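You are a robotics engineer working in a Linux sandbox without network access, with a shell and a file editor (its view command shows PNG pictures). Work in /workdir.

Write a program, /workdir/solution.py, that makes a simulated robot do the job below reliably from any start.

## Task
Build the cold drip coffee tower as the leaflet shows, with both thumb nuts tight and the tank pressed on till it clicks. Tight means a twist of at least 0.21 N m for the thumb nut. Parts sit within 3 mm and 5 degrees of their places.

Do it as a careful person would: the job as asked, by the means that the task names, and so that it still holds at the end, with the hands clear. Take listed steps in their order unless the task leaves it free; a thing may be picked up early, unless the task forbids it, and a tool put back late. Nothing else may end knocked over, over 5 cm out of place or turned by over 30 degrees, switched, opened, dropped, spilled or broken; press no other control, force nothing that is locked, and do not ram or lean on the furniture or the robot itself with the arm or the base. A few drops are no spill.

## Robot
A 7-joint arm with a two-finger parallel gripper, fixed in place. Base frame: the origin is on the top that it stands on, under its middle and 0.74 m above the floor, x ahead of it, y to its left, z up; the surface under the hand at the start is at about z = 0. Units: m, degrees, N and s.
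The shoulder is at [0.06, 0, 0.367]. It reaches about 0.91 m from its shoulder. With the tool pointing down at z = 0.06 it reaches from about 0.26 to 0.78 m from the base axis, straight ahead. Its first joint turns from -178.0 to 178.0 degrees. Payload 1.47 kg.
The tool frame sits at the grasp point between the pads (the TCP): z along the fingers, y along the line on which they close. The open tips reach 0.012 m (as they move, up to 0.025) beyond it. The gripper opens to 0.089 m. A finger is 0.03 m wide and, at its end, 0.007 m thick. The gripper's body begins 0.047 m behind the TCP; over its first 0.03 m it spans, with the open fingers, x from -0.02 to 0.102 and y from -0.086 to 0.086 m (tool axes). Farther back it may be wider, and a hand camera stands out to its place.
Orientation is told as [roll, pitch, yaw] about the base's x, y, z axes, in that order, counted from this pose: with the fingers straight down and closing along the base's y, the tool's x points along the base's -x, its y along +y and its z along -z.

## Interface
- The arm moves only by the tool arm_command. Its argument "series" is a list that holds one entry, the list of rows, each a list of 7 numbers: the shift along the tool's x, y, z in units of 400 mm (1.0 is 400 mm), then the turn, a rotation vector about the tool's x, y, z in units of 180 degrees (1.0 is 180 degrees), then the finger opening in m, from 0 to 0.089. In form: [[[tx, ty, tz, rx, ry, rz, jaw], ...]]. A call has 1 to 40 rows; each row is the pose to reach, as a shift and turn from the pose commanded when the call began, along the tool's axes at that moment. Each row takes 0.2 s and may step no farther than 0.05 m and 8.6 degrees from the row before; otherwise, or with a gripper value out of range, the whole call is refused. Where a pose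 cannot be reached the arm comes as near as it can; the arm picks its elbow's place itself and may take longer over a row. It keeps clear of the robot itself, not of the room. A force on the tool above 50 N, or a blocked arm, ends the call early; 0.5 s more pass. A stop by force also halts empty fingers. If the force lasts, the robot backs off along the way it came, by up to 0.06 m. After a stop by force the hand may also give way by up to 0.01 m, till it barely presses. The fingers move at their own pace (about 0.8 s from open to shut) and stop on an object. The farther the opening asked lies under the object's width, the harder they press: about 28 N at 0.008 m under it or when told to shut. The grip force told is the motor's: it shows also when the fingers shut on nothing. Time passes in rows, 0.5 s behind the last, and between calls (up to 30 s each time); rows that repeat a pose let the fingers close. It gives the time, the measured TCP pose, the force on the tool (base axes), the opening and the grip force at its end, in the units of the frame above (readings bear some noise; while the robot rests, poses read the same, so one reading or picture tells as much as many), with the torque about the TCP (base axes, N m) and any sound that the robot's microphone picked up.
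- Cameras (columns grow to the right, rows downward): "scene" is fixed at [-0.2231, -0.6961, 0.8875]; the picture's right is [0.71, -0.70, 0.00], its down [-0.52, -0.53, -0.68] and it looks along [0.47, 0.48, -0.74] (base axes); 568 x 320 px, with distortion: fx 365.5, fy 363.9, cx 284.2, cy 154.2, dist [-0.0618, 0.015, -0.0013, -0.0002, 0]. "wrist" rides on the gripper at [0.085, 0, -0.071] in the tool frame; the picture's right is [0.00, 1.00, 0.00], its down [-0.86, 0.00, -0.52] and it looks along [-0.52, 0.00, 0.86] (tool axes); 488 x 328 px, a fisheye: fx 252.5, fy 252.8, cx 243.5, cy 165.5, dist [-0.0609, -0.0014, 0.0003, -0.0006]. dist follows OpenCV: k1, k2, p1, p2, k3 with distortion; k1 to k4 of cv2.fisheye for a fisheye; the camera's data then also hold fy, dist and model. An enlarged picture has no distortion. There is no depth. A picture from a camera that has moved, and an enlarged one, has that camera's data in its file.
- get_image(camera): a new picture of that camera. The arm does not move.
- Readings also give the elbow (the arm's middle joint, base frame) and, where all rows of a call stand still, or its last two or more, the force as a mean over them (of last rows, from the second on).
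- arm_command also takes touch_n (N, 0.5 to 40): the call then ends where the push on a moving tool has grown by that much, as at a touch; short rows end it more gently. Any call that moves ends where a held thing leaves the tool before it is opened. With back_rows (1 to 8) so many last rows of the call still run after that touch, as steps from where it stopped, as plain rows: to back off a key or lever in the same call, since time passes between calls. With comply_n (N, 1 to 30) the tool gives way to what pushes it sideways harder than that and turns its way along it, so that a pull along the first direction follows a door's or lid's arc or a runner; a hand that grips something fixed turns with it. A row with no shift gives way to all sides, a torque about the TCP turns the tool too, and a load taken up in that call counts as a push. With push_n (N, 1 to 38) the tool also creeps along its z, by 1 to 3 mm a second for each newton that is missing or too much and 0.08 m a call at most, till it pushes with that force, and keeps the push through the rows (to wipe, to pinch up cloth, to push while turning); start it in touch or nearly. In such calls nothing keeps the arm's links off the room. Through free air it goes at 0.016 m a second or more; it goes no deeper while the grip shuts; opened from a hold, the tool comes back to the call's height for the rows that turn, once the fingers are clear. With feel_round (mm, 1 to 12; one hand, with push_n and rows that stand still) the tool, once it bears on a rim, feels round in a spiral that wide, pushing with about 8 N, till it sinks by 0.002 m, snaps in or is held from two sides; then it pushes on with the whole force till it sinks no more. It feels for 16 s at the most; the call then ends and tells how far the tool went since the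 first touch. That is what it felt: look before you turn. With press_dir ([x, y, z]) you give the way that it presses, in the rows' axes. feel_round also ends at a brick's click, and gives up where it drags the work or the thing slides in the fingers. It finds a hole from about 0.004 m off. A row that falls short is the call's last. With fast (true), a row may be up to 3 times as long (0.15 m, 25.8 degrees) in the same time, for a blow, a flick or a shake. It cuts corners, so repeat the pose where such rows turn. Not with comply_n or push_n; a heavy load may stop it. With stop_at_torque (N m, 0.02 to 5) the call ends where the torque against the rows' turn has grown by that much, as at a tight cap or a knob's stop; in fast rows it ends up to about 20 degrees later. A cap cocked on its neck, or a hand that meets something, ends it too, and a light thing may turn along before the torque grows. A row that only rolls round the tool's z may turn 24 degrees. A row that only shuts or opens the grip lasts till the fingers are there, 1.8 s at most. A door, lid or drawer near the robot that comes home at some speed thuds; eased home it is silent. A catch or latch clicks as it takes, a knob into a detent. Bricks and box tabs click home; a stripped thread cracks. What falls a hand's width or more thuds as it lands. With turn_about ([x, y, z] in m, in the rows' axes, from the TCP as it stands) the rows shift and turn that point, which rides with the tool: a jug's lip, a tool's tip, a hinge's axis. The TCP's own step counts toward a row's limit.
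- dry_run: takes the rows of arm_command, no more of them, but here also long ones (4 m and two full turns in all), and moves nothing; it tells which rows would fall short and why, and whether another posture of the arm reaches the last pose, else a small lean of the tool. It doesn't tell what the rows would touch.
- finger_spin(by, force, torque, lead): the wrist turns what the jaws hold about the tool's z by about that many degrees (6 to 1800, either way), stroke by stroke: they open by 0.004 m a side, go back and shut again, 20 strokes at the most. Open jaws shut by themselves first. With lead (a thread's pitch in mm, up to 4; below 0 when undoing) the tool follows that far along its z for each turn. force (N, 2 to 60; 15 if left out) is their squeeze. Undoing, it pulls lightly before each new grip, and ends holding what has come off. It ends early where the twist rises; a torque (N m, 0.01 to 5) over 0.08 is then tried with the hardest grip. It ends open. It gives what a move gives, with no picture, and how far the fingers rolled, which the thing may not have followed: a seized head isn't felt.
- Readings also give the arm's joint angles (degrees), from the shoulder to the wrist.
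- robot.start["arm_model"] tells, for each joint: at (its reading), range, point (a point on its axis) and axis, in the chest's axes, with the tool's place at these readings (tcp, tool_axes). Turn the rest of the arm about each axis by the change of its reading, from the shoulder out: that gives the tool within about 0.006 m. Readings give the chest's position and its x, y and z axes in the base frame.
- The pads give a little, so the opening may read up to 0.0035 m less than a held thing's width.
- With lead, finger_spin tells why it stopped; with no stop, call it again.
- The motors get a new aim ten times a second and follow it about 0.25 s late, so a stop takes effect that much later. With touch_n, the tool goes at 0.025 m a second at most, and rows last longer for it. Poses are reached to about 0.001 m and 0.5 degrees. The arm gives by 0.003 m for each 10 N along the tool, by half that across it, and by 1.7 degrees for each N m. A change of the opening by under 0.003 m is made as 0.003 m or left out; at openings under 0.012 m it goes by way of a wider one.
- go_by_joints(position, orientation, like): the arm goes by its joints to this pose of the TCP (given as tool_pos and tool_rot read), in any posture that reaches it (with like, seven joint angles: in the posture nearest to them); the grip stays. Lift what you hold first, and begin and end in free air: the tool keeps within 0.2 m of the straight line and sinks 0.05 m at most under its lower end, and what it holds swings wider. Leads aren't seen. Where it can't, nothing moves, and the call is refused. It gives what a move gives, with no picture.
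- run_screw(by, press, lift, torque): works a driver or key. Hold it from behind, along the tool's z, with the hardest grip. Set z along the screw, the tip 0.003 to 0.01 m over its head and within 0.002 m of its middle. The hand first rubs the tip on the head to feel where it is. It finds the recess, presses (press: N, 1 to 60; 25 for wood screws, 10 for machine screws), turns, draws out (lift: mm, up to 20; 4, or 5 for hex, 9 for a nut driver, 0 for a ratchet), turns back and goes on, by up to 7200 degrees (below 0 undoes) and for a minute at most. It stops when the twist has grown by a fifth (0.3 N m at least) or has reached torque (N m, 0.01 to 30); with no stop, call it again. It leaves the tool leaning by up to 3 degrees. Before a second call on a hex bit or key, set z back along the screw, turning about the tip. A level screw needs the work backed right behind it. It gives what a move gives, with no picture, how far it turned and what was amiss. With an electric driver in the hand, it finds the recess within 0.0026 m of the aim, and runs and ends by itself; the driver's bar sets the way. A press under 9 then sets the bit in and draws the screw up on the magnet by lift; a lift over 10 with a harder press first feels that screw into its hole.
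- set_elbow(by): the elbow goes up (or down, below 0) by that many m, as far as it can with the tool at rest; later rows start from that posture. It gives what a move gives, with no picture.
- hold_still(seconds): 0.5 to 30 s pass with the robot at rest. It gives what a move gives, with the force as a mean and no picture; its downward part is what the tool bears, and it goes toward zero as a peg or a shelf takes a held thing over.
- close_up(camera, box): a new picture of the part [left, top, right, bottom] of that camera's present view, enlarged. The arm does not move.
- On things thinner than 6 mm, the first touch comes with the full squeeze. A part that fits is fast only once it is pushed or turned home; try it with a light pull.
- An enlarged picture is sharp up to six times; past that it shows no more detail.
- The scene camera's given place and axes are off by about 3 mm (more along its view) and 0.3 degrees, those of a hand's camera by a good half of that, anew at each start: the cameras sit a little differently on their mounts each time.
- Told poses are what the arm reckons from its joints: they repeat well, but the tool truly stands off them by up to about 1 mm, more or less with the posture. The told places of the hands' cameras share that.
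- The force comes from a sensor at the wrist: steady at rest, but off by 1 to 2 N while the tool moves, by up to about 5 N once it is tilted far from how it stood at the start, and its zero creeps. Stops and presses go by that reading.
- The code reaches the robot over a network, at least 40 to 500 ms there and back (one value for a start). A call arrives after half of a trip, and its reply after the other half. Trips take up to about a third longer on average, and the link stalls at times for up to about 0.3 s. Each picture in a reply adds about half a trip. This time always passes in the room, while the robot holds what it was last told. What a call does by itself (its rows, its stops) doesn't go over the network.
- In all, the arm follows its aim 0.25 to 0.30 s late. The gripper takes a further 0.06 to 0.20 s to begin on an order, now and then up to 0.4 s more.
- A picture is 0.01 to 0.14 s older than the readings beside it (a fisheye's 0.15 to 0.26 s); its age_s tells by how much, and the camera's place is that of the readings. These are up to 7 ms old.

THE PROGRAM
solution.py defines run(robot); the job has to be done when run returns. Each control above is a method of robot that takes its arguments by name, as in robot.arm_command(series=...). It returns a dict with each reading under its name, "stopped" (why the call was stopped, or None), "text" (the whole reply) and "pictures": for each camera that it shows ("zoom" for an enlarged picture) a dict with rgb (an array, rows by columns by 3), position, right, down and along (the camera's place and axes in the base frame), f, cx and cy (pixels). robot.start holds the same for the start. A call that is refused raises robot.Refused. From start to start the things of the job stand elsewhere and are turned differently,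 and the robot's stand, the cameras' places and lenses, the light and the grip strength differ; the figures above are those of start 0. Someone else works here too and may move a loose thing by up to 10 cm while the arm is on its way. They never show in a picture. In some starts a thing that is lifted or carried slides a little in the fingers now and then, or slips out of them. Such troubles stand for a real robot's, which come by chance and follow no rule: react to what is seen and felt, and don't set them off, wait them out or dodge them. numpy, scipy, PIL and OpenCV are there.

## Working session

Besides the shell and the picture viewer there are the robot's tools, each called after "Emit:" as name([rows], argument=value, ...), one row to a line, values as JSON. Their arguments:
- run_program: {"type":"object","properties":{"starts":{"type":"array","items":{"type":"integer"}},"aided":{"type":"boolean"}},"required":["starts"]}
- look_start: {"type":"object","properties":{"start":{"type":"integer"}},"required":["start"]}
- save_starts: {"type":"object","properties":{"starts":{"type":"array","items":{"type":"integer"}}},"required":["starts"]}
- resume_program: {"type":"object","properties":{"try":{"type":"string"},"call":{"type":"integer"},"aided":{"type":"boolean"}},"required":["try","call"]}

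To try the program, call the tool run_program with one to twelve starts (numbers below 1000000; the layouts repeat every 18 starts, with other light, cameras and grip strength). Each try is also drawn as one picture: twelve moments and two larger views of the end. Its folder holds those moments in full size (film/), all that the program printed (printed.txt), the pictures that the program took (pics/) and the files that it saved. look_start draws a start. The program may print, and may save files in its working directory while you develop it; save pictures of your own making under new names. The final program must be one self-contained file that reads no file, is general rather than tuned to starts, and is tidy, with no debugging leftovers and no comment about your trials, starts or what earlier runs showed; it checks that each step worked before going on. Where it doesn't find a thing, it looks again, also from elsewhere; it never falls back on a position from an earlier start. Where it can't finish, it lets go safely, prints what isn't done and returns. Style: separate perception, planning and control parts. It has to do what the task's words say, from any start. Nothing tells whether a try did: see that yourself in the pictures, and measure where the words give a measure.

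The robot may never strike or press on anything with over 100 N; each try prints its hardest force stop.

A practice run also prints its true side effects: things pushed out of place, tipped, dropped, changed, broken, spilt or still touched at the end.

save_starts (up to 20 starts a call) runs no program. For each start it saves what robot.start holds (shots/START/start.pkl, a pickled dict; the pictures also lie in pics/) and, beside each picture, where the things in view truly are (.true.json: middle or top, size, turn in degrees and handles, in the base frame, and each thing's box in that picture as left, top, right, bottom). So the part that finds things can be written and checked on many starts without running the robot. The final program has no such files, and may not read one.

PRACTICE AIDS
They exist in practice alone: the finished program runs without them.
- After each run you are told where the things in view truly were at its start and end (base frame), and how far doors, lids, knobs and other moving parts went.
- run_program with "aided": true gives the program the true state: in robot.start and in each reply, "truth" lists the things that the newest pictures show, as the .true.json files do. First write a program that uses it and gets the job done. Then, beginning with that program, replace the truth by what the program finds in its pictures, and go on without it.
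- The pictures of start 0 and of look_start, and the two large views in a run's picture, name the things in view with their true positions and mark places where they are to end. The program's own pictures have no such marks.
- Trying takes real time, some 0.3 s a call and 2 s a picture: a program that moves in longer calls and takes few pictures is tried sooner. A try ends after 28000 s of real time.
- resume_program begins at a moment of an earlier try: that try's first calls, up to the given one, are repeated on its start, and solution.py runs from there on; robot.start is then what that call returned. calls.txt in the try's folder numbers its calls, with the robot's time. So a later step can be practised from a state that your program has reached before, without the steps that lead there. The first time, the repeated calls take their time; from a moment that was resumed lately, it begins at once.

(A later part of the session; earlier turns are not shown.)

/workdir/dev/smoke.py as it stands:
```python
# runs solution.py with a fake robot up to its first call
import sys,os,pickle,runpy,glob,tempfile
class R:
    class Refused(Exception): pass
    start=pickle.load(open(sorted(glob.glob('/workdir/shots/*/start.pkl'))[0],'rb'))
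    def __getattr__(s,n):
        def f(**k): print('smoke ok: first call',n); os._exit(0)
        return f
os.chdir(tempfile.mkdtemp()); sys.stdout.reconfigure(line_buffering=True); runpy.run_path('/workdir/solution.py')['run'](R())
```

```bash
cd /workdir && cat src/20_parts.py; cat dev/st.sh dev/lg.sh dev/build.sh
```

```text
# ======================================================================================
# Models: the parts. Each part's frame sits in the middle of its foot, with z up as built in.
# ======================================================================================

PLATE_TOP, ROD_X, ROD_TOP = 0.022, 0.07, 0.243


@dataclass(frozen=True, eq=False)
class Hold:
    """A way to hold a part: the part's width between the pads, and the tool's pose in the part's frame.

    Pads that meet the part askew mostly turn it flat against them as they shut; then the tool's pose becomes squared."""
    width: float
    tool: np.ndarray
    squared: np.ndarray = None

    @property
    def shut(self):
        return self if self.squared is None else Hold(self.width, self.squared)


def tip_hold(width, level, pitch=0.0):
    """The pads reach down to level; pitched, they hold near their low corner."""
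    aside = 0.007 * np.clip(pitch / 20, -1, 1)
    rise = (0.0155 - abs(aside)) * abs(np.sin(np.radians(pitch)))
    axes = tool_axes(0, pitch)
    return Hold(width, pose(Z * (level + rise) - axes @ (-aside, 0, finger_reach(width)), axes))


def mid_hold(width, level, pitch):
    """The middle of the pads lies on the part's axis at level."""
    return Hold(width, pose(Z * level, tool_axes(0, pitch)))


def rim_hold(width, radius, yaw=0.0, roll=0.0):
    """The pads hold a shelf's ring down to its underside, radius away from its middle."""
    pinch, reach = heading(yaw + 90) * radius + Z * 0.005, finger_reach(width) - 0.004 - 0.00015 * abs(roll)
    return Hold(width, *(pose(pinch - axes[:, 2] * reach, axes) for axes in (tool_axes(yaw, 0, roll), tool_axes(yaw))))


@dataclass(eq=False)
class Kind:
    """Fitting holds serve to build the part in, fetching holds only to bring it out of a tight place.
    At its waists (a width and a level each) it can be taken however it lies.

    Marks are rims that show in pictures but take up no room of their own. Deck is the level at which it carries parts."""
    name: str
    solids: list
    marks: list = ()
    fitting: list = ()
    waists: list = ()
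    fetching: list = ()
    round: bool = True
    reversible: bool = False
    rolls: bool = False
    deck: float = 0.0

    @cached_property
    def height(self):
        return max(s.top for s in (*self.solids, *self.marks))

    @cached_property
    def radius(self):
        return max(np.hypot(*s.skin(0.05)[:, :2].T).max() for s in self.solids)

    @property
    def edge_step(self):
        return np.clip(max(max(s.half[:-1]) for s in self.solids) / 12, 0.0012, 0.008)

    @property
    def clear(self):
        return any(s.material == "glass" for s in self.solids)

    @cached_property
    def profile(self):
        """The corners of a round part's section, about its middle."""
        return np.array([(side * s.half[0], s.at[2, 3] + end * s.half[1] - self.height / 2)
                         for s in self.solids for side in (-1, 1) for end in (-1, 1)])

    @cached_property
    def stances(self):
        """The tilts at which it can rest on a level top; upright first."""
        tilts = [0]
        if self.round:
            hull = ConvexHull(self.profile)
            for (a, b), (out, up, offset) in zip(self.profile[hull.simplices], hull.equations):
                steady = a @ (b - a) < 0 < b @ (b - a) and np.linalg.norm(b - a) > 0.6 * -offset
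                if steady and out > -0.01 and up > -0.99 and not (self.reversible and up > 0.99):
                    tilts.append(round(np.degrees(np.arctan2(abs(out), -up))))
        return tilts

    def stages(self, tilt):
        """The tilts at which it may be let go on its way from that tilt to standing upright, the best first."""
        tilt = min(tilt, 180 - tilt) if self.reversible else tilt
        falls_upright = self.height < 1.1 * self.radius and tilt > 60
        return [0] + [35] * int(falls_upright) + sorted(stance for stance in self.stances[1:] if stance < tilt + 10)

    def resting(self, tilt):
        """Its pose at that tilt on a level top, with its middle over the origin."""
        if not tilt:
            return np.eye(4)
        axes = turn(Y, tilt)
        return pose(-Z * (self.profile @ axes[2, ::2]).min() - axes[:, 2] * self.height / 2, axes)


def stack(*steps):
    """Cylinders on top of each other, each given by its radius, the level of its top and its material."""
    levels = [0.0] + [step[1] for step in steps]
    return [cylinder(radius, levels[k:k + 2], material=material) for k, (radius, _, material) in enumerate(steps)]


def rims(radius, *levels, x=0.0):
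    return [cylinder(radius, (level, level), x, material="rim") for level in levels]


def upright(width, level):
    return [tip_hold(width, level, pitch) for pitch in (0, -12, 12, -22, 22)]


def shelf(name, bore, fitting, fetching=()):
    thick = (0, 0.01)
    solids = [box((-ROD_X, ROD_X), (-0.014, 0.014), thick, "walnut"), cylinder(0.029, thick, material="walnut")]
    return Kind(name, solids + [cylinder(0.014, thick, x, material="walnut") for x in (-ROD_X, ROD_X)],
                rims(bore, *thick) + rims(0.0046, *thick, x=-ROD_X) + rims(0.0046, *thick, x=ROD_X), fitting,
                fetching=fetching, round=False, reversible=True)


def sleeve(name, length, fitting):
    return Kind(name, stack((0.0104, length, "walnut")), rims(0.005, 0, length), fitting,
                [(0.021, length - 0.024), (0.021, length - 0.01)], reversible=True, rolls=True)


LEAFLET_FOOT = Kind("leaflet", [box((-0.21, 0.21), (-0.0965, 0.0965), (0, 0.002), "anything")], round=False)
LEAFLET = Kind("leaflet", [Solid(pose((0, -0.0215, 0.133), turn(X, -30)), (0.21, 0.001, 0.15))], round=False)
LEAFLET_PROP = [box((-0.21, 0.21), (-0.0965 + 0.577 * top, 0.097), (0, top)) for top in (0.01, 0.05, 0.11, 0.17)]
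PEG_BOARD = Kind("peg board", [box((-0.125, 0.125), (-0.055, 0.055), (0, 0.01), "beech")], round=False, deck=0.01)
PEGS = [cylinder(0.004, (0.01, 0.026), x, 0.032) for x in (-0.105, -0.035, 0.035, 0.105)]
RACK = Kind("shelf rest", [box((-0.09, 0.09), (-0.07, 0.07), (0, 0.008), "wood")]
            + [box((x - 0.004, x + 0.004), (-0.06, 0.06), (0.008, 0.02)) for x in (-0.056, 0.056)], round=False, deck=0.02)
BASE = Kind("base", [box((-0.1, 0.1), (-0.056, 0.056), (0.002, PLATE_TOP - 0.0015), "walnut")]
            + [cylinder(0.004, (PLATE_TOP, ROD_TOP - 0.0013), x) for x in (-ROD_X, ROD_X)],
            rims(0.0339, 0.0275) + rims(0.03, 0.0275) + rims(0.003, ROD_TOP, x=-ROD_X) + rims(0.003, ROD_TOP, x=ROD_X),
            round=False, deck=PLATE_TOP)
ROD = Kind("rod", [cylinder(0.004, (0.17, 0.2215)), cylinder(0.004, (0.2215, ROD_TOP - 0.0013), material="white")],
           rims(0.003, ROD_TOP))
RODS = Kind("rods", *([s.moved(pose(X * x)) for x in (-ROD_X, ROD_X) for s in group] for group in (ROD.solids, ROD.marks)),
            round=False)
LONG_SLEEVE = sleeve("long sleeve", 0.105, [mid_hold(0.021, 0.085, -45), mid_hold(0.021, 0.085, -55)])
SHORT_SLEEVE = sleeve("short sleeve", 0.075, [tip_hold(0.021, 0.052), mid_hold(0.021, 0.06, -45)])
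WIDE_SHELF = shelf("wide-hole shelf", 0.0205, [rim_hold(0.0155, radius) for radius in (0.0213, -0.0213)],
                   [rim_hold(0.0155, radius, roll=roll)
                    for roll in (8, -8, 15, -15, 22, -22, 30, -30) for radius in (0.0213, -0.0213)])
SMALL_SHELF = shelf("small-hole shelf", 0.0105, [rim_hold(0.058, 0, yaw) for yaw in (0, 15, -15)])
CARAFE = Kind("carafe", [cylinder(0.0262, (0, 0.0026), material="glass", sharp=()),
                         cylinder(0.0279, (0.0026, 0.045), material="glass", sharp=(-1,)),
                         cylinder(0.0232, (0.045, 0.0741), material="glass", sharp=(1,))],
              rims(0.0216, 0.0749) + rims(0.0256, 0.0036),
              upright(0.056, 0.03) + [mid_hold(0.056, 0.042, pitch) for pitch in (45, -45)], [(0.056, 0.04), (0.056, 0.02)])
CUP = Kind("grounds cup", stack((0.0193, 0.028, "amber"), (0.0254, 0.0395, "brass"), (0.0194, 0.066, "amber")),
           rims(0.0166, 0.066), upright(0.039, 0.041), [(0.051, 0.034)])
FILTER = Kind("stem filter", stack((0.0154, 0.003, "white"), (0.0024, 0.065, None), (0.0069, 0.075, "black")),
              rims(0.0057, 0.076), upright(0.014, 0.0645), [(0.014, 0.07)])
COLLAR = Kind("collar", stack((0.012, 0.008, "black")), rims(0.0053, 0, 0.008),
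              upright(0.024, 0.0015), [(0.024, 0.004)], reversible=True)
NUT = Kind("thumb nut", stack((0.0088, 0.005, "brass"), (0.0147, 0.015, "brass")), rims(0.005, 0, 0.015),
           [tip_hold(0.03, 0.004)], [(0.03, 0.01)])
VALVE = Kind("drip valve", stack((0.0096, 0.02, "brass"), (0.0177, 0.031, "brass"), (0.0057, 0.039, "brass")),
             rims(0.0046, 0.04), upright(0.036, 0.0215), [(0.036, 0.0255)])
TANK = Kind("tank", stack((0.0198, 0.0115, "black"), (0.0278, 0.08, "glass")), rims(0.0065, 0, 0.0115) + rims(0.0248, 0.08),
            upright(0.056, 0.04)[:3], [(0.056, 0.05), (0.056, 0.025)], rolls=True)
LID = Kind("lid", stack((0.0247, 0.006, None), (0.029, 0.0107, "walnut"), (0.0089, 0.0275, "walnut")),
           rims(0.028, 0.012) + rims(0.007, 0.03), upright(0.018, 0.014), [(0.058, 0.0085)])
SOMETHING = Kind("something", stack((0.014, 0.01, "anything")))


@dataclass(eq=False)
class Step:
    """A step of the leaflet: a part goes onto its mate, at x along and level over the mate's foot.

    It meets the mate depth above its seat. A part that has to be fastened first comes to rest proud of its seat."""
    kind: Kind
    mate: Kind
    level: float
    depth: float
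    x: float = 0.0
    proud: float = 0.0

    def seat(self, mate):
        return pose(apply(mate.at, (self.x, 0, mate.kind.height / 2)) + Z * (self.level - mate.kind.height / 2),
                    turn(Z, bearing(mate.at[:3, 0])))


def on_rods(kind, level, proud=0.0):
    return [Step(kind, BASE, level, ROD_TOP - level, x, proud) for x in (-ROD_X, ROD_X)]


STEPS = [*on_rods(LONG_SLEEVE, PLATE_TOP),
         Step(CARAFE, BASE, PLATE_TOP, 0.006),
         Step(WIDE_SHELF, BASE, 0.127, ROD_TOP - 0.127),
         Step(CUP, WIDE_SHELF, -0.018, 0.028),
         Step(FILTER, CUP, 0.004, 0.062),
         *on_rods(SHORT_SLEEVE, 0.137),
         Step(SMALL_SHELF, BASE, 0.212, ROD_TOP - 0.212),
         *on_rods(COLLAR, 0.222),
         *on_rods(NUT, 0.230, proud=0.007),
         Step(VALVE, SMALL_SHELF, -0.01, 0.02),
         Step(TANK, VALVE, 0.031, 0.009, proud=0.002),
         Step(LID, TANK, 0.074, 0.006)]
PARTS = [step.kind for step in STEPS]


@dataclass(eq=False)
class Thing:
    kind: Kind
    at: np.ndarray

    @property
    def solids(self):
        return [s.moved(self.at) for s in self.kind.solids]

    @property
    def middle(self):
        return apply(self.at, Z * self.kind.height / 2)

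    @property
    def tilt(self):
        return angle_between(self.at[:3, 2], Z)

    @property
    def propped(self):
        return min(abs(self.tilt - tilt) for tilt in (0, 90, 180)) > 2.5

    def skin(self, step):
        return np.vstack([s.skin(step) for s in self.solids])

    def levelled(self):
        """A round part that lies or leans, turned about its own axis till its y axis is level."""
        axis = self.at[:3, 2]
        if abs(axis[2]) > 0.95 or not self.kind.round:
            return self
        level = unit(np.cross(Z, axis))
        return Thing(self.kind, pose(self.at[:3, 3], np.column_stack([np.cross(level, axis), level, axis])))

    def fetching_holds(self, leans):
        """Holds that keep the pads over the ground that it rests on: across a waist, or end to end.

        Where it lies, shallow holds follow the deep ones."""
        kind, at, floor = self.kind, self.levelled().at, self.skin(0.004)[:, 2].min()
        yaws = (-90, 90) if abs(at[2, 2]) <= 0.95 else (-90,)
        grips = [(*waist, yaw) for waist in kind.waists for yaw in yaws]
        if abs(self.tilt - 90) < 8 and kind.height < OPEN - 0.008:
            grips += [(kind.height, kind.height / 2, yaw) for yaw in (0, 180)]
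        holds = list(kind.fetching)
        for depth, lean, (width, level, yaw) in itertools.product((0.018, 0.005)[:1 + (self.tilt > 45)], leans, grips):
            point = apply(at, Z * level)
            over = pose(point * (1, 1, 0), turn(Z, bearing(at[:3, 1]) + yaw))
            holds.append(Hold(width, inverse(at) @ over @ tip_hold(width, max(floor + 0.0015, point[2] - depth), lean).tool))
        return holds


@dataclass
class World:
    """What is known of the room. Boards are low and may carry parts; fixtures are all else that stands there.

    Up to the level unknown, anything may stand anywhere on the table."""
    table: Solid
    unknown: float = 0.27
    fixtures: list = field(default_factory=list)
    boards: list = field(default_factory=list)
    base: Thing = None
    loose: list = field(default_factory=list)
    built: list = field(default_factory=list)

    def standing(self, without=None):
        things = [t for t in [self.base] + self.loose + self.built if t is not None and t is not without]
        return self.fixtures + [s for thing in things for s in thing.solids]

    def solids(self, without=None):
        depth, width, _ = self.table.half
        walls = [box((depth, depth + 1), (-2, 2), (0, 3)), box((-2, 2), (width, width + 1), (0, 3)),
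                 box((-2, 2), (-width - 1, -width), (0, 3))]
        return [wall.moved(self.table.at) for wall in walls] + self.standing(without)

    def screens(self):
        """What hides missing parts in pictures. The base's plate does so only for those of its own wood."""
        if self.base is None or any(s.material == "walnut" for kind in self.missing() for s in kind.solids):
            return STAND + self.standing()
        return STAND + self.standing(without=self.base) + self.base.solids[1:]

    def shunned(self):
        """What the arm keeps away from on its longer ways."""
        return self.solids() + [self.table.grown(0, self.unknown)]

    def board_solids(self):
        solids = [s for board in self.boards for s in board.solids]
        return solids + [peg.moved(board.at) for board in self.boards if board.kind is PEG_BOARD for peg in PEGS]

    def ground(self, points):
        """The level at which a part rests over each point."""
        level = np.zeros(points.shape[:-1])
        for board in filter(None, self.boards + [self.base]):
            over = (np.abs(apply(inverse(board.at), points)[..., :2]) < board.kind.solids[0].half[:2]).all(-1)
            level = np.where(over, board.kind.deck, level)
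        return level

    def grounded(self, thing):
        """The thing set exactly on the ground, if it is near it."""
        over = thing.skin(0.004)[:, 2].min() - self.ground(thing.middle)
        return Thing(thing.kind, shifted(thing.at, -Z * over * (abs(over) < 0.003)))

    def in_tower(self, thing):
        """Whether thing sits on one of the rods, or in the middle between them."""
        place = apply(inverse(self.base.at), thing.middle)
        return min(np.hypot(place[0] - x, place[1]) for x in (-ROD_X, 0, ROD_X)) < 0.015

    def loose_of(self, kind):
        return [thing for thing in self.loose if thing.kind is kind]

    def mate(self, step):
        return next(thing for thing in [self.base] + self.built if thing.kind is step.mate)

    def missing(self):
        """The kinds of the parts whose whereabouts are not known."""
        kinds = list(PARTS)
        for thing in self.built + self.loose:
            if thing.kind in kinds:
                kinds.remove(thing.kind)
        return kinds

    def admit(self, things):
        """Enters things as loose, as far as parts of their kinds are missing."""
        for thing in things:
            if thing.kind in self.missing():
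                self.loose.append(self.grounded(thing))

    def move_tower(self, at):
        """Slides the base over the table to a new pose, with all that is built on it."""
        change = shifted(at, Z * (self.base.at - at)[2, 3]) @ inverse(self.base.at)
        for thing in [self.base] + self.built:
            thing.at = change @ thing.at
#!/bin/bash
# st.sh RUN from to [width]: '#' lines between markers
awk -v a="$2" -v b="$3" 'index($0,a){p=1} p{print} p&&index($0,b)&&!index($0,a){exit}' /workdir/runs/$1/log.txt | grep "^#" | grep -v " tighten w\|in hand" | python3 -c "
import sys,re
for l in sys.stdin:
    l=l.rstrip()[2:]
    m=re.search(r' TRUE (.*)',l)
    if m:
        T=eval(m.group(1)); k=re.search(r'deg ([a-z -]+) \[',l); w=k.group(1).replace('-',' ').split() if k else ['']
        T=[t for t in T if all(x in t[0] for x in w)]; l=l[:m.start()]+(' T%s/%s'%(T[0][1],T[0][2]) if T else '')
        if k: l=l.replace(k.group(1)+' [','[')
    print(l.replace(', ',',')[:${4:-170}])"
#!/bin/bash
# lg.sh run from to : compact view of log lines between two markers
awk -v a="$2" -v b="$3" 'index($0,a){p=1} p{print} p&&index($0,b)&&!index($0,a){exit}' /workdir/runs/$1*/log.txt | grep -v "close_up\|get_image\|hold_still" | sed -E "s/arm_command //; s/'series': //; s/\[[0-9]+\] //; s/(\[[^]]*\] [0-9.]+ -?[0-9.]+) \[[^]]*\]/\1/; s/the force on the tool changed by as much as was asked; the commanded pose now lies on the row's line.*/TOUCH/; s/'position'.*'like': [^}]*//; s/ TRUE.*', \[/ T[/; s/\.0([],])/\1/g; s/, /,/g" | cut -c1-${4:-260}
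#!/bin/bash
# build.sh final | build.sh [LAST [RESUME_STATE]]
cd /workdir
if [ "$1" = final ]; then cat src/*.py > solution.py
else (cat src/*.py dev/logrobot.py dev/hook.py; echo "LAST=${1:-99}; RESUME='${2}'; DROPS=${DROPS:-0}") > solution.py; fi
python3 -c "import ast;ast.parse(open('solution.py').read())"; python3 -m pyflakes solution.py 2>/dev/null | head
python3 dev/smoke.py
```

```bash
cd /workdir && dev/lg.sh 027_start153 "=== STEP 8" "RECOVER" 220 | head -70
```

```text
# === STEP 8 small-hole shelf call 567
# move 0.1s small-hole shelf [338.2,77,25] t0.0 y11.8 hold 0 room 60.0 spot None
568 {'1 rows->[0,0,0,0,-0,0,76]'} 929.1 [0.2086,-0.1365,0.3335] [0.3,-44.8,102.6] [0.1,-0.4,-0.5] [0.09,0,-0.02] 0.0763 0.2 mean force: [0.06,-0.51,-0.41]
569 go_by_joints {} 932.2 [0.4028,-0.1357,0.321] [0.4,-0.3,164.9] [0.1,-0.5,-0.3] [0.07,0,0.01] 0.0763 0.1 
570 go_by_joints {} 934.0 [0.3375,0.0767,0.1618] [0.1,0,-168.5] [0.2,-0.1,0] [0.03,0,0] 0.0763 0.1 
# d174 _sight w1.37 ev0.90 len0.76 d [0.4,0.4,-0.2] 0.0deg small-hole shelf [338.6,77.4,24.8] t0.0 y-168.2  T[0.338,0.078,0.025],0)]
573 {'2 rows->[0.5,-0.4,79.9,0,-0,-0,76]','touch_n': 5} 939.9 [0.3388,0.077,0.0819] [0,0,-168] [-0.1,-0.2,0] [0.03,-0.03,0.01] 0.0763 0.0 
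574 {'1 rows->[0,-0,22,-0,-0,-0,76]','touch_n': 5} 941.6 [0.3385,0.077,0.0604] [0,0,-168] [-0.1,-0.2,-0.3] [0.03,-0.03,0.02] 0.0763 0.1 
# d175 _sight w1.34 ev0.88 len0.78 d [-0.2,0.7,-0.7] 0.3deg small-hole shelf [338,77.7,24.3] t0.0 y-167.9  T[0.338,0.078,0.025],0)]
577 {'7 rows->[-0.5,-0.4,18,-0,0,-0.2,76]','touch_n': 5} 946.1 [0.3386,0.0773,0.0421] [0,0.1,-168] [-0.4,-0.4,0.1] [0.06,-0.08,0.01] 0.0763 0.1 
578 {'1 rows->[0,-0,0,0,-0,0,46]'} 947.9 [0.3384,0.0772,0.042] [-0.1,0,-168] [-0.3,-0.2,0] [0.05,-0.08,0.01] 0.0581 26.6 mean force: [-0.27,-0.29,0.05]
# d176 _gripped w1.30 ev0.90 len0.72 d [1,0.7,-0] 0.2deg small-hole shelf [339.2,77.5,25] t0.0 y-168.2  T[0.338,0.077,0.025],0)]
# d177 _fit_slid w1.34 ev0.93 len0.74 d [-0.7,-0.2,-0.6] 0.3deg small-hole shelf [338.5,77.3,24.4] t0.3 y-168.2  T[0.338,0.077,0.025],0)]
581 {'1 rows->[-0,0,-18,0,-0,0,46]'} 950.9 [0.338,0.0771,0.0602] [0,0,-168] [-0.2,-0.2,-0.8] [0.02,-0.04,0.01] 0.0581 26.7 
582 {'1 rows->[-0,0,-22,0,-0,0,46]'} 951.9 [0.3373,0.0774,0.0823] [0,0,-168] [-0.1,-0.2,-0.5] [0.02,-0.03,0] 0.0581 27.3 
583 {'2 rows->[-0,0,-80,0,-0,0,46]'} 953.1 [0.3372,0.0771,0.1622] [0,0,-168] [-0.2,-0.4,-0.5] [0.06,-0.04,0.02] 0.0581 27.0 
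# d178 _fit_held w1.39 ev0.95 len0.74 d [-0.4,-0.1,-0] 0.0deg small-hole shelf [337.9,77.2,145.4] t0.1 y-168.2  T[0.338,0.077,0.145],0)]
# d179 _fit_slid w1.41 ev0.96 len0.72 d [-0.6,-0.2,-0.7] 0.3deg small-hole shelf [337.7,77.1,144.7] t0.3 y-168.2  T[0.338,0.077,0.145],0)]
# d180 _fit_held w1.41 ev0.97 len0.74 d [0,-0,0] 0.0deg small-hole shelf [337.7,77.1,144.8] t0.3 y-168.2  T[0.338,0.077,0.145],0)]
# in hand [1.1,-0.5,21.7] [0.001,-0,-1]
586 go_by_joints {} 959.3 [0.4034,-0.1347,0.3213] [0.3,-0.3,164.9] [0,0,-0.7] [-0.01,-0.02,0.01] 0.0581 26.5 
587 go_by_joints {} 961.6 [0.2557,-0.1871,0.2948] [0,0.1,133] [0,0,-0.4] [0.01,-0.03,0.01] 0.0581 26.9 
588 {'2 rows->[-0,40,0,0,-0,-0,46]'} 963.1 [0.2262,-0.2142,0.2948] [0,0.1,133] [0.1,0,-0.4] [0.02,0,0.01] 0.0581 26.7 
593 {'3 rows->[0,-80,-0,0,-0,-0,46]'} 967.7 [0.2843,-0.1607,0.295] [0,0.1,133] [0,-0.3,-0.2] [0.06,-0.01,0.01] 0.0581 27.3 
# d181 _sight_seat w1.21 ev0.78 len0.55 d [-0.3,-0.6,-0.1] 0.8deg base [255.9,-188.3,121.3] t0.0 y133.5  T[0.256,-0.188,0.132],0)]
# d182 _sight_seat w1.24 ev0.82 len0.08 d [-0.1,-0,0.3] 0.0deg rods [255.8,-188.4,121.7] t0.0 y133.5  T[0.256,-0.188,0.132],0)]
# d183 _fit_held w1.21 ev0.84 len0.73 d [0,-0.1,-0] 0.0deg small-hole shelf [284.8,-161.3,277.6] t0.1 y132.8  T[0.284,-0.16,0.277],0)]
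# d184 _fit_slid w1.25 ev0.89 len0.75 d [-0.9,0.8,-0.8] 0.1deg small-hole shelf [283.9,-160.4,276.8] t0.1 y132.9  T[0.284,-0.16,0.277],0)]
# d185 _fit_held w1.27 ev0.91 len0.74 d [-0.2,0.2,-0] 0.1deg small-hole shelf [284.1,-160.6,277] t0.3 y132.9  T[0.284,-0.16,0.277],0)]
# in hand [1.1,-0.5,21.7] [0.001,-0,-1]
599 {'2 rows->[0.2,40.8,-0.3,0,-0,-0.8,46]'} 973.5 [0.2538,-0.1877,0.2953] [0,0.2,133.6] [0.3,-0.1,-0.2] [0.02,0.02,0.01] 0.0581 27.0 
600 {'1 rows->[-0,0,24.1,0,-0,-0,46]','touch_n': 4} 975.3 [0.2542,-0.1884,0.2707] [0.1,0.2,133.6] [-0.1,0,-0.1] [0.01,-0.04,0.01] 0.0581 26.7 
601 {'9 rows->[-0,0,12,0,-0,-0,46]','touch_n': 4} 977.5 [0.2551,-0.1883,0.2646] [0,0.1,133.8] [1.8,-0.1,-1.2] [0.03,-0.05,0.1] 0.0581 26.6 stopped in row 7: TOUCH
602 {'4 rows->[-0,0,5.7,0,-0,-0,46]','touch_n': 8} 979.2 [0.255,-0.1885,0.2607] [-0.1,0.2,133.8] [3.2,0.2,2.1] [0.07,-0.07,0.11] 0.0581 27.1 
603 {'3 rows->[-0,0,3,0,-0,-0,46]','touch_n': 6} 980.6 [0.2551,-0.1886,0.2583] [-0.1,0.2,133.8] [2.5,0.5,2.9] [0.09,-0.1,0.13] 0.0581 27.0 
604 {'4 rows->[-0,0,5.4,-0,0,-0,46]','touch_n': 6} 982.3 [0.2558,-0.189,0.2538] [-0.1,0.4,133.7] [2.8,-1.7,4.2] [0.05,-0.08,0.08] 0.0581 27.0 
605 {'3 rows->[-0,0,3,-0,0,-0,46]','touch_n': 6} 983.7 [0.2557,-0.1893,0.2533] [-0.1,0.4,133.8] [3.6,-1.5,-1] [-0.03,-0.17,0.13] 0.0581 27.1 stopped in row 3: TOUCH
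# thread True -11.6 [ 3.3 -1.4 -0.8] [-0.05 -0.19  0.12]
606 {'1 rows->[-0,0,11,-0,0,-0,46]','touch_n': 6} 985.0 [0.2559,-0.1894,0.2522] [0,0.3,133.7] [4.4,-2,-3] [-0.02,-0.15,0.05] 0.0581 27.3 stopped in row 1: TOUCH
607 {'1 rows->[-0,0,10.3,-0,0,-0,46]','touch_n': 10} 986.4 [0.2559,-0.1896,0.2512] [0,0.3,133.6] [4.5,-2.3,-2.5] [0.01,-0.1,0.02] 0.0581 27.4 stopped in row 1: TOUCH
# insert False [1.2,-1.8,17.3]
608 {'2 rows->[0.2,-0.1,-43.8,-0,0,-0,46]'} 987.6 [0.2536,-0.1877,0.295] [0,0,133.6] [-0.3,-0.5,-13.7] [0,-0.08,0.03] 0.0581 26.7 
609 go_by_joints {} 989.6 [0.2553,-0.1873,0.2952] [0.1,-0.3,133.2] [0.3,-0.2,-14.9] [0.01,-0.05,0.01] 0.0581 26.9 
610 {'2 rows->[-0,40,0,0,-0,-0,46]'} 991.1 [0.226,-0.2143,0.2944] [-0.1,-0.2,132.8] [0.4,0,-15.4] [0.07,-0.1,0.02] 0.0581 26.6 
615 {'3 rows->[0,-80,-0,0,-0,-0,46]'} 995.2 [0.2845,-0.1594,0.2946] [-0.1,-0.1,132.8] [0.1,-0.2,-15.5] [0,0,-0.01] 0.0581 26.1 
# d186 _sight_seat REJECT ev0.16 len0.55 d [0,0,0] 0.0deg base [255.8,-188.4,121.4] t0.0 y133.5 
# d187 _sight_seat REJECT ev0.11 len0.08 d [0,0,0] 0.0deg rods [255.8,-188.4,121.4] t0.0 y133.5 
# RECOVER TowerShifted the base is not where it was
```

```bash
cd /workdir && for r in 144 146 147 149 151 155 157; do echo "--- $r"; grep -n "RECOVER\|=== STEP" runs/027_start$r/log.txt | grep -B1 RECOVER | cut -c1-140 | grep -v "^--"; done; grep -n "above 50\|force on the tool above\|blocked" runs/027_start147/log.txt | cut -c1-300
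```

```text
--- 144
129:# === STEP 0 long sleeve call 100
195:# RECOVER Astray the long sleeve is not on its seat
215:# === STEP 1 long sleeve call 162
296:# RECOVER Trouble the long sleeve does not go onto its seat
878:# === STEP 9 collar call 609
892:# RECOVER Astray the collar is not where it was
--- 146
675:# === STEP 8 small-hole shelf call 468
771:# RECOVER Trouble the small-hole shelf does not go onto its seat
894:# === STEP 9 collar call 630
959:# RECOVER Astray the collar is not on its seat
979:# === STEP 10 collar call 690
993:# RECOVER Astray the collar is not where it was
--- 147
300:# === STEP 3 wide-hole shelf call 214
341:# RECOVER Trouble the wide-hole shelf is not held so that it can be put in its place
360:# RECOVER Astray the wide-hole shelf is not where it was
1413:# === STEP 15 lid call 992
1443:# RECOVER Trouble the lid has slid in the fingers
--- 149
172:# === STEP 1 long sleeve call 129
234:# RECOVER Astray the long sleeve is not on its seat
753:# === STEP 9 collar call 512
813:# RECOVER Astray the collar is not on its seat
--- 151
235:# === STEP 2 carafe call 171
281:# RECOVER TowerShifted the base is not where it was
619:# === STEP 7 short sleeve call 430
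649:# RECOVER Trouble the short sleeve has slid in the fingers
--- 155
305:# === STEP 3 wide-hole shelf call 219
320:# RECOVER Astray the wide-hole shelf is not where it was
851:# === STEP 11 thumb nut call 589
1032:# RECOVER Astray the thumb nut is not on its seat
--- 157
299:# === STEP 3 wide-hole shelf call 213
340:# RECOVER Trouble the wide-hole shelf is not held so that it can be put in its place
360:# RECOVER Astray the wide-hole shelf is not where it was
```

```bash
cd /workdir && dev/lg.sh 027_start146 "=== STEP 8" "=== STEP 9" 200 | grep -v "_fit_held\|_fit_slid\|in hand" | sed -n 18,110p
```

```text
493 {'2 rows->[-0,-80,0.2,0,-0,-0,46]'} 966.2 [0.2459,-0.0899,0.2956] [-0.1,0.3,-128.6] [-0.4,1,-0.1] [-0.16,-0.03,0.02] 0.0581 27.7 
# d166 _sight_seat w1.27 ev0.81 len0.52 d [0.9,-1.2,-1.7] 0.0deg base [276.9,-116,119.7] t0.0 y51.5  T[0.276,-0.116,0.132],0)]
# d167 _sight_seat w1.40 ev0.92 len0.08 d [-0.4,0.7,0.1] 0.0deg rods [276.5,-115.3,121.5] t0.0 y51.5  T[0.276,-0.116,0.132],0)]
499 {'2 rows->[-0,40.7,-0.2,0,0,-0,46]'} 974.3 [0.2781,-0.1153,0.2953] [-0.2,0.3,-128.5] [-0.3,1.2,0.2] [-0.18,-0.03,0.02] 0.0581 27.7 
500 {'1 rows->[-0.1,0.1,24.1,-0,-0,-0,46]','touch_n': 4} 976.3 [0.2777,-0.115,0.2719] [-0.1,0.3,-128.6] [-0.2,1,0.2] [-0.16,-0.02,0.02] 0.0581 28.2 
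501 {'9 rows->[-0.1,0,12,-0,-0,-0,46]','touch_n': 4} 978.8 [0.2779,-0.115,0.2649] [-0.1,0.2,-128.5] [-0.6,0.8,0.6] [-0.13,-0.03,0.03] 0.0581 28.0 stopped in row 7: TOUCH
502 {'4 rows->[-0,0,5.1,-0,-0,-0,46]','touch_n': 8} 980.7 [0.2778,-0.115,0.2649] [-0.1,0.2,-128.5] [-0.8,1,0.6] [-0.14,-0.05,0.03] 0.0581 28.0 stopped in row 4: TOUCH
503 {'1 rows->[0,-0,-3.9,-0,-0,-0,46]'} 982.0 [0.2779,-0.1148,0.2689] [-0.1,0.2,-128.5] [-0.4,1,0] [-0.16,-0.04,0.02] 0.0581 27.8 
504 {'1 rows->[1.2,-0,0,-0,-0,-0,46]'} 983.2 [0.2782,-0.1137,0.2686] [-0.1,0.2,-128.5] [-0.2,1.1,0] [-0.17,-0.02,0.02] 0.0581 27.2 
505 {'7 rows->[-0,0,9,-0,-0,-0,46]','touch_n': 4} 985.4 [0.2784,-0.1143,0.2655] [-0.1,0.2,-128.5] [-1.1,0.9,0.6] [-0.19,-0.04,0.01] 0.0581 28.0 stopped in row 5: TOUCH
506 {'4 rows->[-0,0,5.7,-0,-0,-0,46]','touch_n': 8} 987.1 [0.2784,-0.1144,0.2655] [-0.1,0.2,-128.6] [-1,1.3,0.9] [-0.21,-0.03,0] 0.0581 27.8 stopped in row 4: TOUCH
507 {'1 rows->[0,-0,-3.3,-0,-0,-0,46]'} 988.4 [0.2789,-0.1132,0.2686] [-0.1,0.2,-128.5] [-0.3,1,-0.1] [-0.17,-0.03,0.02] 0.0581 28.4 
508 {'1 rows->[-2.4,0,-0,-0,-0,-0,46]'} 989.6 [0.2773,-0.1155,0.2691] [-0.1,0.2,-128.5] [-0.3,1.1,0.1] [-0.18,-0.02,0.02] 0.0581 28.1 
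509 {'7 rows->[-0,0,9,-0,-0,-0,46]','touch_n': 4} 992.2 [0.2773,-0.1158,0.26] [-0.1,0.2,-128.6] [-0.4,1.2,0] [-0.18,-0.05,0.02] 0.0581 27.8 
510 {'3 rows->[-0,0,3,-0,-0,-0,46]','touch_n': 6} 993.9 [0.2773,-0.1158,0.2573] [-0.1,0.2,-128.6] [-0.2,1,0.1] [-0.15,-0.01,0.03] 0.0581 28.2 
511 {'3 rows->[-0,0,3,-0,-0,-0,46]','touch_n': 6} 995.5 [0.2772,-0.1155,0.2534] [-0.1,0.2,-128.5] [-0.2,1,0.1] [-0.16,-0.01,0.02] 0.0581 27.7 
512 {'3 rows->[-0,0,3,-0,-0,-0,46]','touch_n': 6} 997.2 [0.2772,-0.1157,0.2511] [-0.1,0.2,-128.5] [-0.4,1.1,0] [-0.17,-0.04,0.02] 0.0581 28.4 
# thread True -14.7 [-0.1 -0.1 -0.2] [ 0.01 -0.01  0.  ]
513 {'1 rows->[-0,0,8,-0,-0,-0,46]','touch_n': 6} 998.9 [0.2776,-0.1156,0.2446] [-0.1,0.2,-128.6] [-0.6,1.3,0.7] [-0.17,-0.03,0.03] 0.0581 27.9 stopped in row 1: TOUCH
514 {'10 rows->[-0.1,0,14.8,-0,-0,-0,46]','touch_n': 10} 1000.8 [0.2776,-0.1156,0.2446] [-0.1,0.3,-128.5] [-0.7,1.2,0.7] [-0.13,-0.06,0.04] 0.0581 27.8 stopped in row 4: TOUCH
# insert False [0.3,-0.5,9.8]
515 {'2 rows->[0.2,-0.1,-51.2,-0,-0,-0,46]'} 1003.0 [0.2765,-0.1163,0.2951] [-0.1,0.3,-128.5] [-0.4,1.1,0] [-0.18,-0.04,0.03] 0.0581 27.7 
516 go_by_joints {} 1004.4 [0.2769,-0.1154,0.295] [-0.1,0.2,-128.6] [-0.4,1,-0.1] [-0.17,-0.04,0.03] 0.0581 28.1 
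517 {'1 rows->[0,40,-0.1,0,-0,-0,46]'} 1005.9 [0.3082,-0.1403,0.2954] [-0.1,0.3,-128.5] [-0.5,1.1,0] [-0.18,-0.06,0.03] 0.0581 28.2 
522 {'2 rows->[-0,-80,0.2,0,-0,-0,46]'} 1011.3 [0.2452,-0.0903,0.2955] [0,0.2,-128.6] [-0.5,1.1,0.3] [-0.16,-0.05,0.03] 0.0581 28.2 
# d171 _sight_seat w1.27 ev0.81 len0.52 d [0.3,-0.7,-1.6] 0.0deg base [276.8,-116.1,119.9] t0.0 y51.5  T[0.276,-0.116,0.132],0)]
# d172 _sight_seat w1.39 ev0.91 len0.08 d [-0.5,0.8,0.6] 0.0deg rods [276.3,-115.2,122] t0.0 y51.5  T[0.276,-0.116,0.132],0)]
528 {'2 rows->[-0.1,40.5,-0.7,0,0,-0,46]'} 1020.1 [0.2774,-0.1148,0.2966] [-0.1,0.2,-128.5] [-0.7,1.1,0] [-0.16,-0.08,0.02] 0.0581 27.4 
529 {'1 rows->[-0.1,0.1,24.1,-0,-0,0,46]','touch_n': 4} 1022.9 [0.277,-0.1157,0.2723] [-0.1,0.3,-128.6] [-0.6,1.1,0.1] [-0.17,-0.07,0.02] 0.0581 27.4 
530 {'9 rows->[-0.1,0,12,-0,-0,0,46]','touch_n': 4} 1025.6 [0.2774,-0.1157,0.2644] [-0.1,0.2,-128.6] [-0.8,1.2,-0.1] [-0.16,-0.07,0.02] 0.0581 28.3 stopped in row 8: TOUCH
531 {'3 rows->[-0,0,4.1,-0,-0,0,46]','touch_n': 8} 1027.3 [0.2775,-0.1151,0.2606] [-0.1,0.2,-128.6] [-0.6,1,0] [-0.15,-0.07,0.03] 0.0581 27.9 
532 {'3 rows->[-0,0,3,-0,-0,0,46]','touch_n': 6} 1028.9 [0.2775,-0.1151,0.2579] [-0.1,0.2,-128.6] [-0.6,1,0.1] [-0.15,-0.07,0.02] 0.0581 27.9 
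533 {'3 rows->[-0,0,3,-0,-0,0,46]','touch_n': 6} 1030.6 [0.2776,-0.1153,0.2549] [-0.1,0.2,-128.5] [-0.7,1,0.1] [-0.15,-0.09,0.03] 0.0581 27.6 
534 {'3 rows->[-0,0,3,-0,-0,0,46]','touch_n': 6} 1032.3 [0.2774,-0.1152,0.2516] [-0.1,0.2,-128.6] [-0.5,1,0.1] [-0.15,-0.05,0.03] 0.0581 27.9 
# thread True -14.7 [ 0.2 -0.1  0.1] [0.01 0.03 0.01]
535 {'1 rows->[-0,0,8,-0,-0,0,46]','touch_n': 6} 1033.7 [0.2777,-0.1152,0.2446] [-0.2,0.2,-128.6] [-2.1,2.4,3] [-0.15,0,0.01] 0.0581 27.8 
536 {'9 rows->[-0.1,0,13,-0,-0,0,46]','touch_n': 6} 1035.4 [0.2777,-0.1152,0.2447] [-0.1,0.2,-128.6] [-0.7,1.4,0.7] [-0.19,-0.03,0.02] 0.0581 27.9 stopped in row 3: TOUCH
537 {'9 rows->[-0.1,0,13,-0,-0,0,46]','touch_n': 10} 1037.3 [0.2776,-0.1152,0.2446] [-0.1,0.2,-128.5] [-0.7,1.4,0.4] [-0.14,-0.02,0.03] 0.0581 28.6 stopped in row 4: TOUCH
# insert False [0.5,-0.1,9.3]
538 {'2 rows->[0.3,-0.1,-53.1,-0,-0,0,46]'} 1038.8 [0.2775,-0.1151,0.2979] [-0.1,0.3,-128.5] [-0.5,1.1,0.1] [-0.18,-0.06,0.02] 0.0581 27.9 
# RECOVER Trouble the small-hole shelf does not go onto its seat
540 go_by_joints {} 1044.1 [0.2827,-0.3385,0.2814] [3.1,0.8,118.2] [-0.5,1.1,0.1] [-0.15,-0.08,0.05] 0.0581 28.2 
541 go_by_joints {} 1047.0 [0.1191,-0.5398,0.1427] [-0.4,0.2,6.3] [-0.8,1.1,0.7] [-0.17,-0.09,0.03] 0.0581 28.1 
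544 {'1 rows->[-0,-0,0,-0,-0,-0,46]'} 1051.1 [0.1195,-0.5395,0.143] [-0.4,0.3,6.4] [-0.5,0.9,-0.1] [-0.13,-0.05,0.03] 0.0581 27.9 mean force: [-0.5,1.04,-0.13]
545 {'3 rows->[-0.5,0.3,108,-0,-0,-0,46]','touch_n': 4} 1056.5 [0.1191,-0.5396,0.0353] [-0.4,0.3,6.4] [-0.6,0.9,-0.1] [-0.13,-0.07,0.02] 0.0581 28.3 
546 {'17 rows->[-0.1,0.1,24,-0,-0,-0,46]','touch_n': 4} 1059.9 [0.1194,-0.5402,0.0223] [-0.3,0.3,6.4] [-0.8,1.2,0.6] [-0.11,-0.08,0.03] 0.0581 27.9 stopped in row 12: TOUCH
547 {'1 rows->[-0,0,-0,-0,-0,-0,76]'} 1061.5 [0.1194,-0.5402,0.0223] [-0.4,0.3,6.4] [-0.6,0.9,0.2] [-0.14,-0.07,0.03] 0.0761 0.0 mean force: [-0.66,0.97,0.27]
548 {'4 rows->[0.6,-0.3,-120.4,-0,-0,-0,76]'} 1063.5 [0.1196,-0.5385,0.1428] [-0.2,0.2,6.4] [-0.5,1,-0.3] [-0.13,-0.06,0.03] 0.0761 0.0 
# move 0.1s small-hole shelf [120,-540,5] t0.0 y6.3 hold 0 room 60.0 spot None
549 go_by_joints {} 1064.9 [0.1206,-0.5399,0.1423] [-0.2,0.3,6.4] [-1.1,1.1,-0.4] [-0.17,-0.15,0.03] 0.0761 0.1 
# d179 _sight w1.44 ev0.95 len0.78 d [0.5,0.1,-0.7] 0.1deg small-hole shelf [120.5,-539.9,4.3] t0.0 y6.4  T[0.12,-0.54,0.005],0)]
552 {'3 rows->[-0.5,-0,80,-0,-0,-0.1,76]','touch_n': 5} 1071.7 [0.1206,-0.5401,0.0625] [0.2,0,6.4] [-0.5,1.1,0.2] [-0.17,-0.05,0.02] 0.0761 0.1 
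553 {'1 rows->[-0,0,22,0,0,-0,76]','touch_n': 5} 1073.7 [0.121,-0.5399,0.0404] [0.2,0,6.4] [-0.5,1.1,0.1] [-0.17,-0.06,0.02] 0.0761 0.0 
# d180 _sight w1.43 ev0.95 len0.77 d [0.4,-0.1,-0.5] 0.1deg small-hole shelf [120.4,-540.1,4.5] t0.0 y6.4  T[0.12,-0.54,0.005],0)]
556 {'7 rows->[0.2,-0.2,18,0,-0,-0,76]','touch_n': 5} 1078.9 [0.1207,-0.5404,0.022] [0.2,0,6.4] [-0.6,1.1,0.2] [-0.16,-0.07,0.02] 0.0761 0.0 
557 {'1 rows->[0,0,0,0,0,0,46]'} 1080.5 [0.1207,-0.5405,0.0224] [0.2,0,6.4] [-0.5,1.4,0.3] [-0.16,-0.05,0.03] 0.0581 28.0 mean force: [-0.61,1.27,0.28]
# d181 _gripped w1.41 ev0.94 len0.73 d [-0.5,-0.3,-0] 0.1deg small-hole shelf [119.9,-541,5] t0.0 y6.4  T[0.12,-0.54,0.005],0)]
560 {'1 rows->[0,0,-18,0,0,0,46]'} 1084.5 [0.1208,-0.5393,0.0396] [0.2,0,6.4] [-0.3,1.1,-0.1] [-0.16,-0.03,0.02] 0.0581 28.1 
561 {'1 rows->[-0,0,-22,0,0,0,46]'} 1085.8 [0.1203,-0.5398,0.0622] [0.2,0,6.4] [-0.6,1.2,-0.5] [-0.17,-0.07,0.02] 0.0581 28.4 
562 {'2 rows->[-0,0,-80,0,0,0,46]'} 1087.4 [0.1211,-0.5409,0.1423] [0.2,0,6.4] [-0.4,1.3,-0.2] [-0.18,-0.04,0.03] 0.0581 27.8 
565 go_by_joints {} 1094.1 [0.2833,-0.3362,0.2804] [2,0.4,118] [-0.4,0.9,-0.3] [-0.14,-0.04,0.03] 0.0581 28.0 
566 go_by_joints {} 1096.9 [0.2768,-0.1158,0.2953] [0.2,-0.1,-128.5] [-0.5,1.1,-0.4] [-0.16,-0.06,0.03] 0.0581 27.8 
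567 {'1 rows->[-0,40,0.1,0,0,0,46]'} 1098.3 [0.3076,-0.1408,0.2959] [0.3,-0.1,-128.6] [-0.7,1.3,-0.1] [-0.19,-0.08,0.02] 0.0581 28.0 
572 {'2 rows->[0,-80,-0.3,0,0,0,46]'} 1103.7 [0.245,-0.0909,0.2957] [0.3,-0.2,-128.6] [-0.3,1.4,0.1] [-0.22,-0.03,0.02] 0.0581 27.7 
# d186 _sight_seat w1.26 ev0.80 len0.52 d [0.8,-0.9,-1.4] 0.0deg base [277.1,-116.1,120] t0.0 y51.5  T[0.276,-0.116,0.132],0)]
# d187 _sight_seat w1.44 ev0.95 len0.08 d [-0.4,0.8,0.2] 0.0deg rods [276.7,-115.4,121.6] t0.0 y51.5  T[0.276,-0.116,0.132],0)]
578 {'2 rows->[0.2,40.4,-0,0,0,0,46]'} 1111.7 [0.2769,-0.116,0.2954] [0.1,-0.1,-128.6] [-1,1.5,0] [-0.22,-0.12,0.03] 0.0581 28.2 
579 {'1 rows->[-0,-0.1,24.1,-0,0,0,46]','touch_n': 4} 1113.7 [0.2767,-0.1162,0.2721] [0.2,-0.1,-128.6] [-0.5,1.2,0] [-0.18,-0.08,0.02] 0.0581 27.9 
580 {'9 rows->[-0,-0,12,-0,0,0,46]','touch_n': 4} 1116.2 [0.2769,-0.1161,0.2642] [0.1,-0.1,-128.6] [-2,1.8,-0.5] [-0.21,-0.05,0.04] 0.0581 27.8 stopped in row 7: TOUCH
581 {'3 rows->[-0,-0,4.4,-0,0,0,46]','touch_n': 8} 1118.1 [0.2769,-0.1161,0.2644] [0.2,-0.1,-128.6] [-0.8,1.5,0.4] [-0.19,-0.09,0.04] 0.0581 27.8 stopped in row 3: TOUCH
582 {'1 rows->[0,0,-4.6,-0,0,0,46]'} 1119.4 [0.2766,-0.116,0.269] [0.2,-0.1,-128.6] [-0.6,1.4,0] [-0.21,-0.08,0.02] 0.0581 27.3 
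583 {'1 rows->[1.2,0,0,-0,0,0,46]'} 1120.7 [0.2781,-0.1151,0.2689] [0.2,-0.1,-128.6] [-0.6,1.4,-0.1] [-0.21,-0.08,0.02] 0.0581 27.6 
584 {'7 rows->[-0,-0,9,-0,0,0,46]','touch_n': 4} 1122.8 [0.2776,-0.1152,0.2653] [0.2,-0.1,-128.6] [-1.1,1.3,0.3] [-0.2,-0.07,0.02] 0.0581 27.9 stopped in row 6: TOUCH
585 {'4 rows->[-0,-0,5.5,-0,0,0,46]','touch_n': 8} 1124.6 [0.2775,-0.1153,0.2652] [0.2,-0.1,-128.6] [-1.2,1.6,0.4] [-0.23,-0.08,0.01] 0.0581 28.0 stopped in row 4: TOUCH
586 {'1 rows->[0,0,-3.6,-0,0,0,46]'} 1125.9 [0.2772,-0.1152,0.2684] [0.2,-0.1,-128.6] [-1.1,1.4,0] [-0.19,-0.13,0.03] 0.0581 27.7 
587 {'1 rows->[-2.4,0,-0,-0,0,0,46]'} 1127.2 [0.2764,-0.1171,0.269] [0.2,-0.1,-128.6] [-0.6,1.3,-0.2] [-0.19,-0.08,0.03] 0.0581 27.9 
588 {'7 rows->[-0,-0,9,-0,0,0,46]','touch_n': 4} 1129.6 [0.2761,-0.1168,0.2598] [0.2,-0.1,-128.6] [-0.7,1.5,-0.1] [-0.23,-0.09,0.03] 0.0581 28.1 
589 {'3 rows->[-0,-0,3,-0,0,0,46]','touch_n': 6} 1131.3 [0.2765,-0.1166,0.2569] [0.2,-0.1,-128.6] [-0.7,1.4,0.2] [-0.2,-0.09,0.04] 0.0581 27.7 
590 {'3 rows->[-0,-0,3,-0,0,0,46]','touch_n': 6} 1133.0 [0.2764,-0.1167,0.2537] [0.2,-0.1,-128.6] [-0.8,1.3,0.1] [-0.2,-0.1,0.03] 0.0581 28.0 
591 {'3 rows->[-0,-0,3,-0,0,0,46]','touch_n': 6} 1134.7 [0.2764,-0.1167,0.2509] [0.2,-0.1,-128.6] [-0.7,1.4,0.1] [-0.2,-0.08,0.03] 0.0581 28.0 
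# thread True -14.9 [ 0.3 -0.1  0.1] [0.02 0.04 0.  ]
592 {'1 rows->[-0,-0,8,-0,0,0,46]','touch_n': 6} 1136.4 [0.2763,-0.1164,0.2443] [0.2,-0.1,-128.6] [-1,1.9,0.5] [-0.23,-0.06,0.03] 0.0581 27.7 stopped in row 1: TOUCH
593 {'10 rows->[-0,-0,14.5,-0,0,0,46]','touch_n': 10} 1138.4 [0.2762,-0.1163,0.2441] [0.2,-0.1,-128.6] [-1.3,2.2,0.4] [-0.23,-0.06,0.04] 0.0581 28.0 stopped in row 4: TOUCH
# insert False [-0.4,-0.4,9.3]
594 {'2 rows->[0,0.2,-51.8,-0,0,0,46]'} 1139.8 [0.2763,-0.1171,0.2964] [0.2,-0.1,-128.6] [-0.6,1.5,-0.5] [-0.23,-0.07,0.03] 0.0581 27.9 
595 go_by_joints {} 1141.2 [0.2765,-0.1159,0.2958] [0.2,-0.1,-128.6] [-0.8,1.6,-0.3] [-0.23,-0.11,0.03] 0.0581 28.1 
596 {'1 rows->[-0,40,0.1,-0,0,0,46]'} 1142.5 [0.3082,-0.1407,0.2958] [0.2,-0.1,-128.6] [-0.7,1.6,0] [-0.24,-0.1,0.02] 0.0581 27.7 
601 {'2 rows->[0,-80,-0.3,-0,0,0,46]'} 1147.8 [0.245,-0.0914,0.2958] [0.2,-0.1,-128.6] [-0.3,1.4,0.2] [-0.2,-0.04,0.03] 0.0581 28.4 
# d191 _sight_seat w1.28 ev0.82 len0.52 d [0.3,-0.7,-1.1] 0.0deg base [277,-116,120.3] t0.0 y51.5  T[0.276,-0.116,0.132],0)]
# d192 _sight_seat w1.42 ev0.95 len0.08 d [-0.3,0.7,0.5] 0.0deg rods [276.7,-115.3,121.9] t0.0 y51.5  T[0.276,-0.116,0.132],0)]
607 {'2 rows->[-1.3,40.6,-1.5,0.2,6.9,0.3,46]'} 1155.8 [0.2766,-0.1176,0.2975] [-0.2,6.8,-128.5] [-0.7,1.5,0.1] [-0.24,-0.08,0] 0.0581 28.1 
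608 {'1 rows->[-2.9,0,23.9,-0,-0,-0,46]','touch_n': 4} 1157.8 [0.2752,-0.1167,0.273] [-0.2,6.8,-128.5] [-0.4,1.5,0.2] [-0.22,-0.04,0.01] 0.0581 28.1 
609 {'9 rows->[-1.4,0,11.9,-0,-0,-0,46]','touch_n': 4} 1160.6 [0.276,-0.1178,0.2645] [-0.2,6.7,-128.6] [-1.2,1.3,0.5] [-0.24,-0.03,-0.02] 0.0581 27.8 stopped in row 9: TOUCH
```

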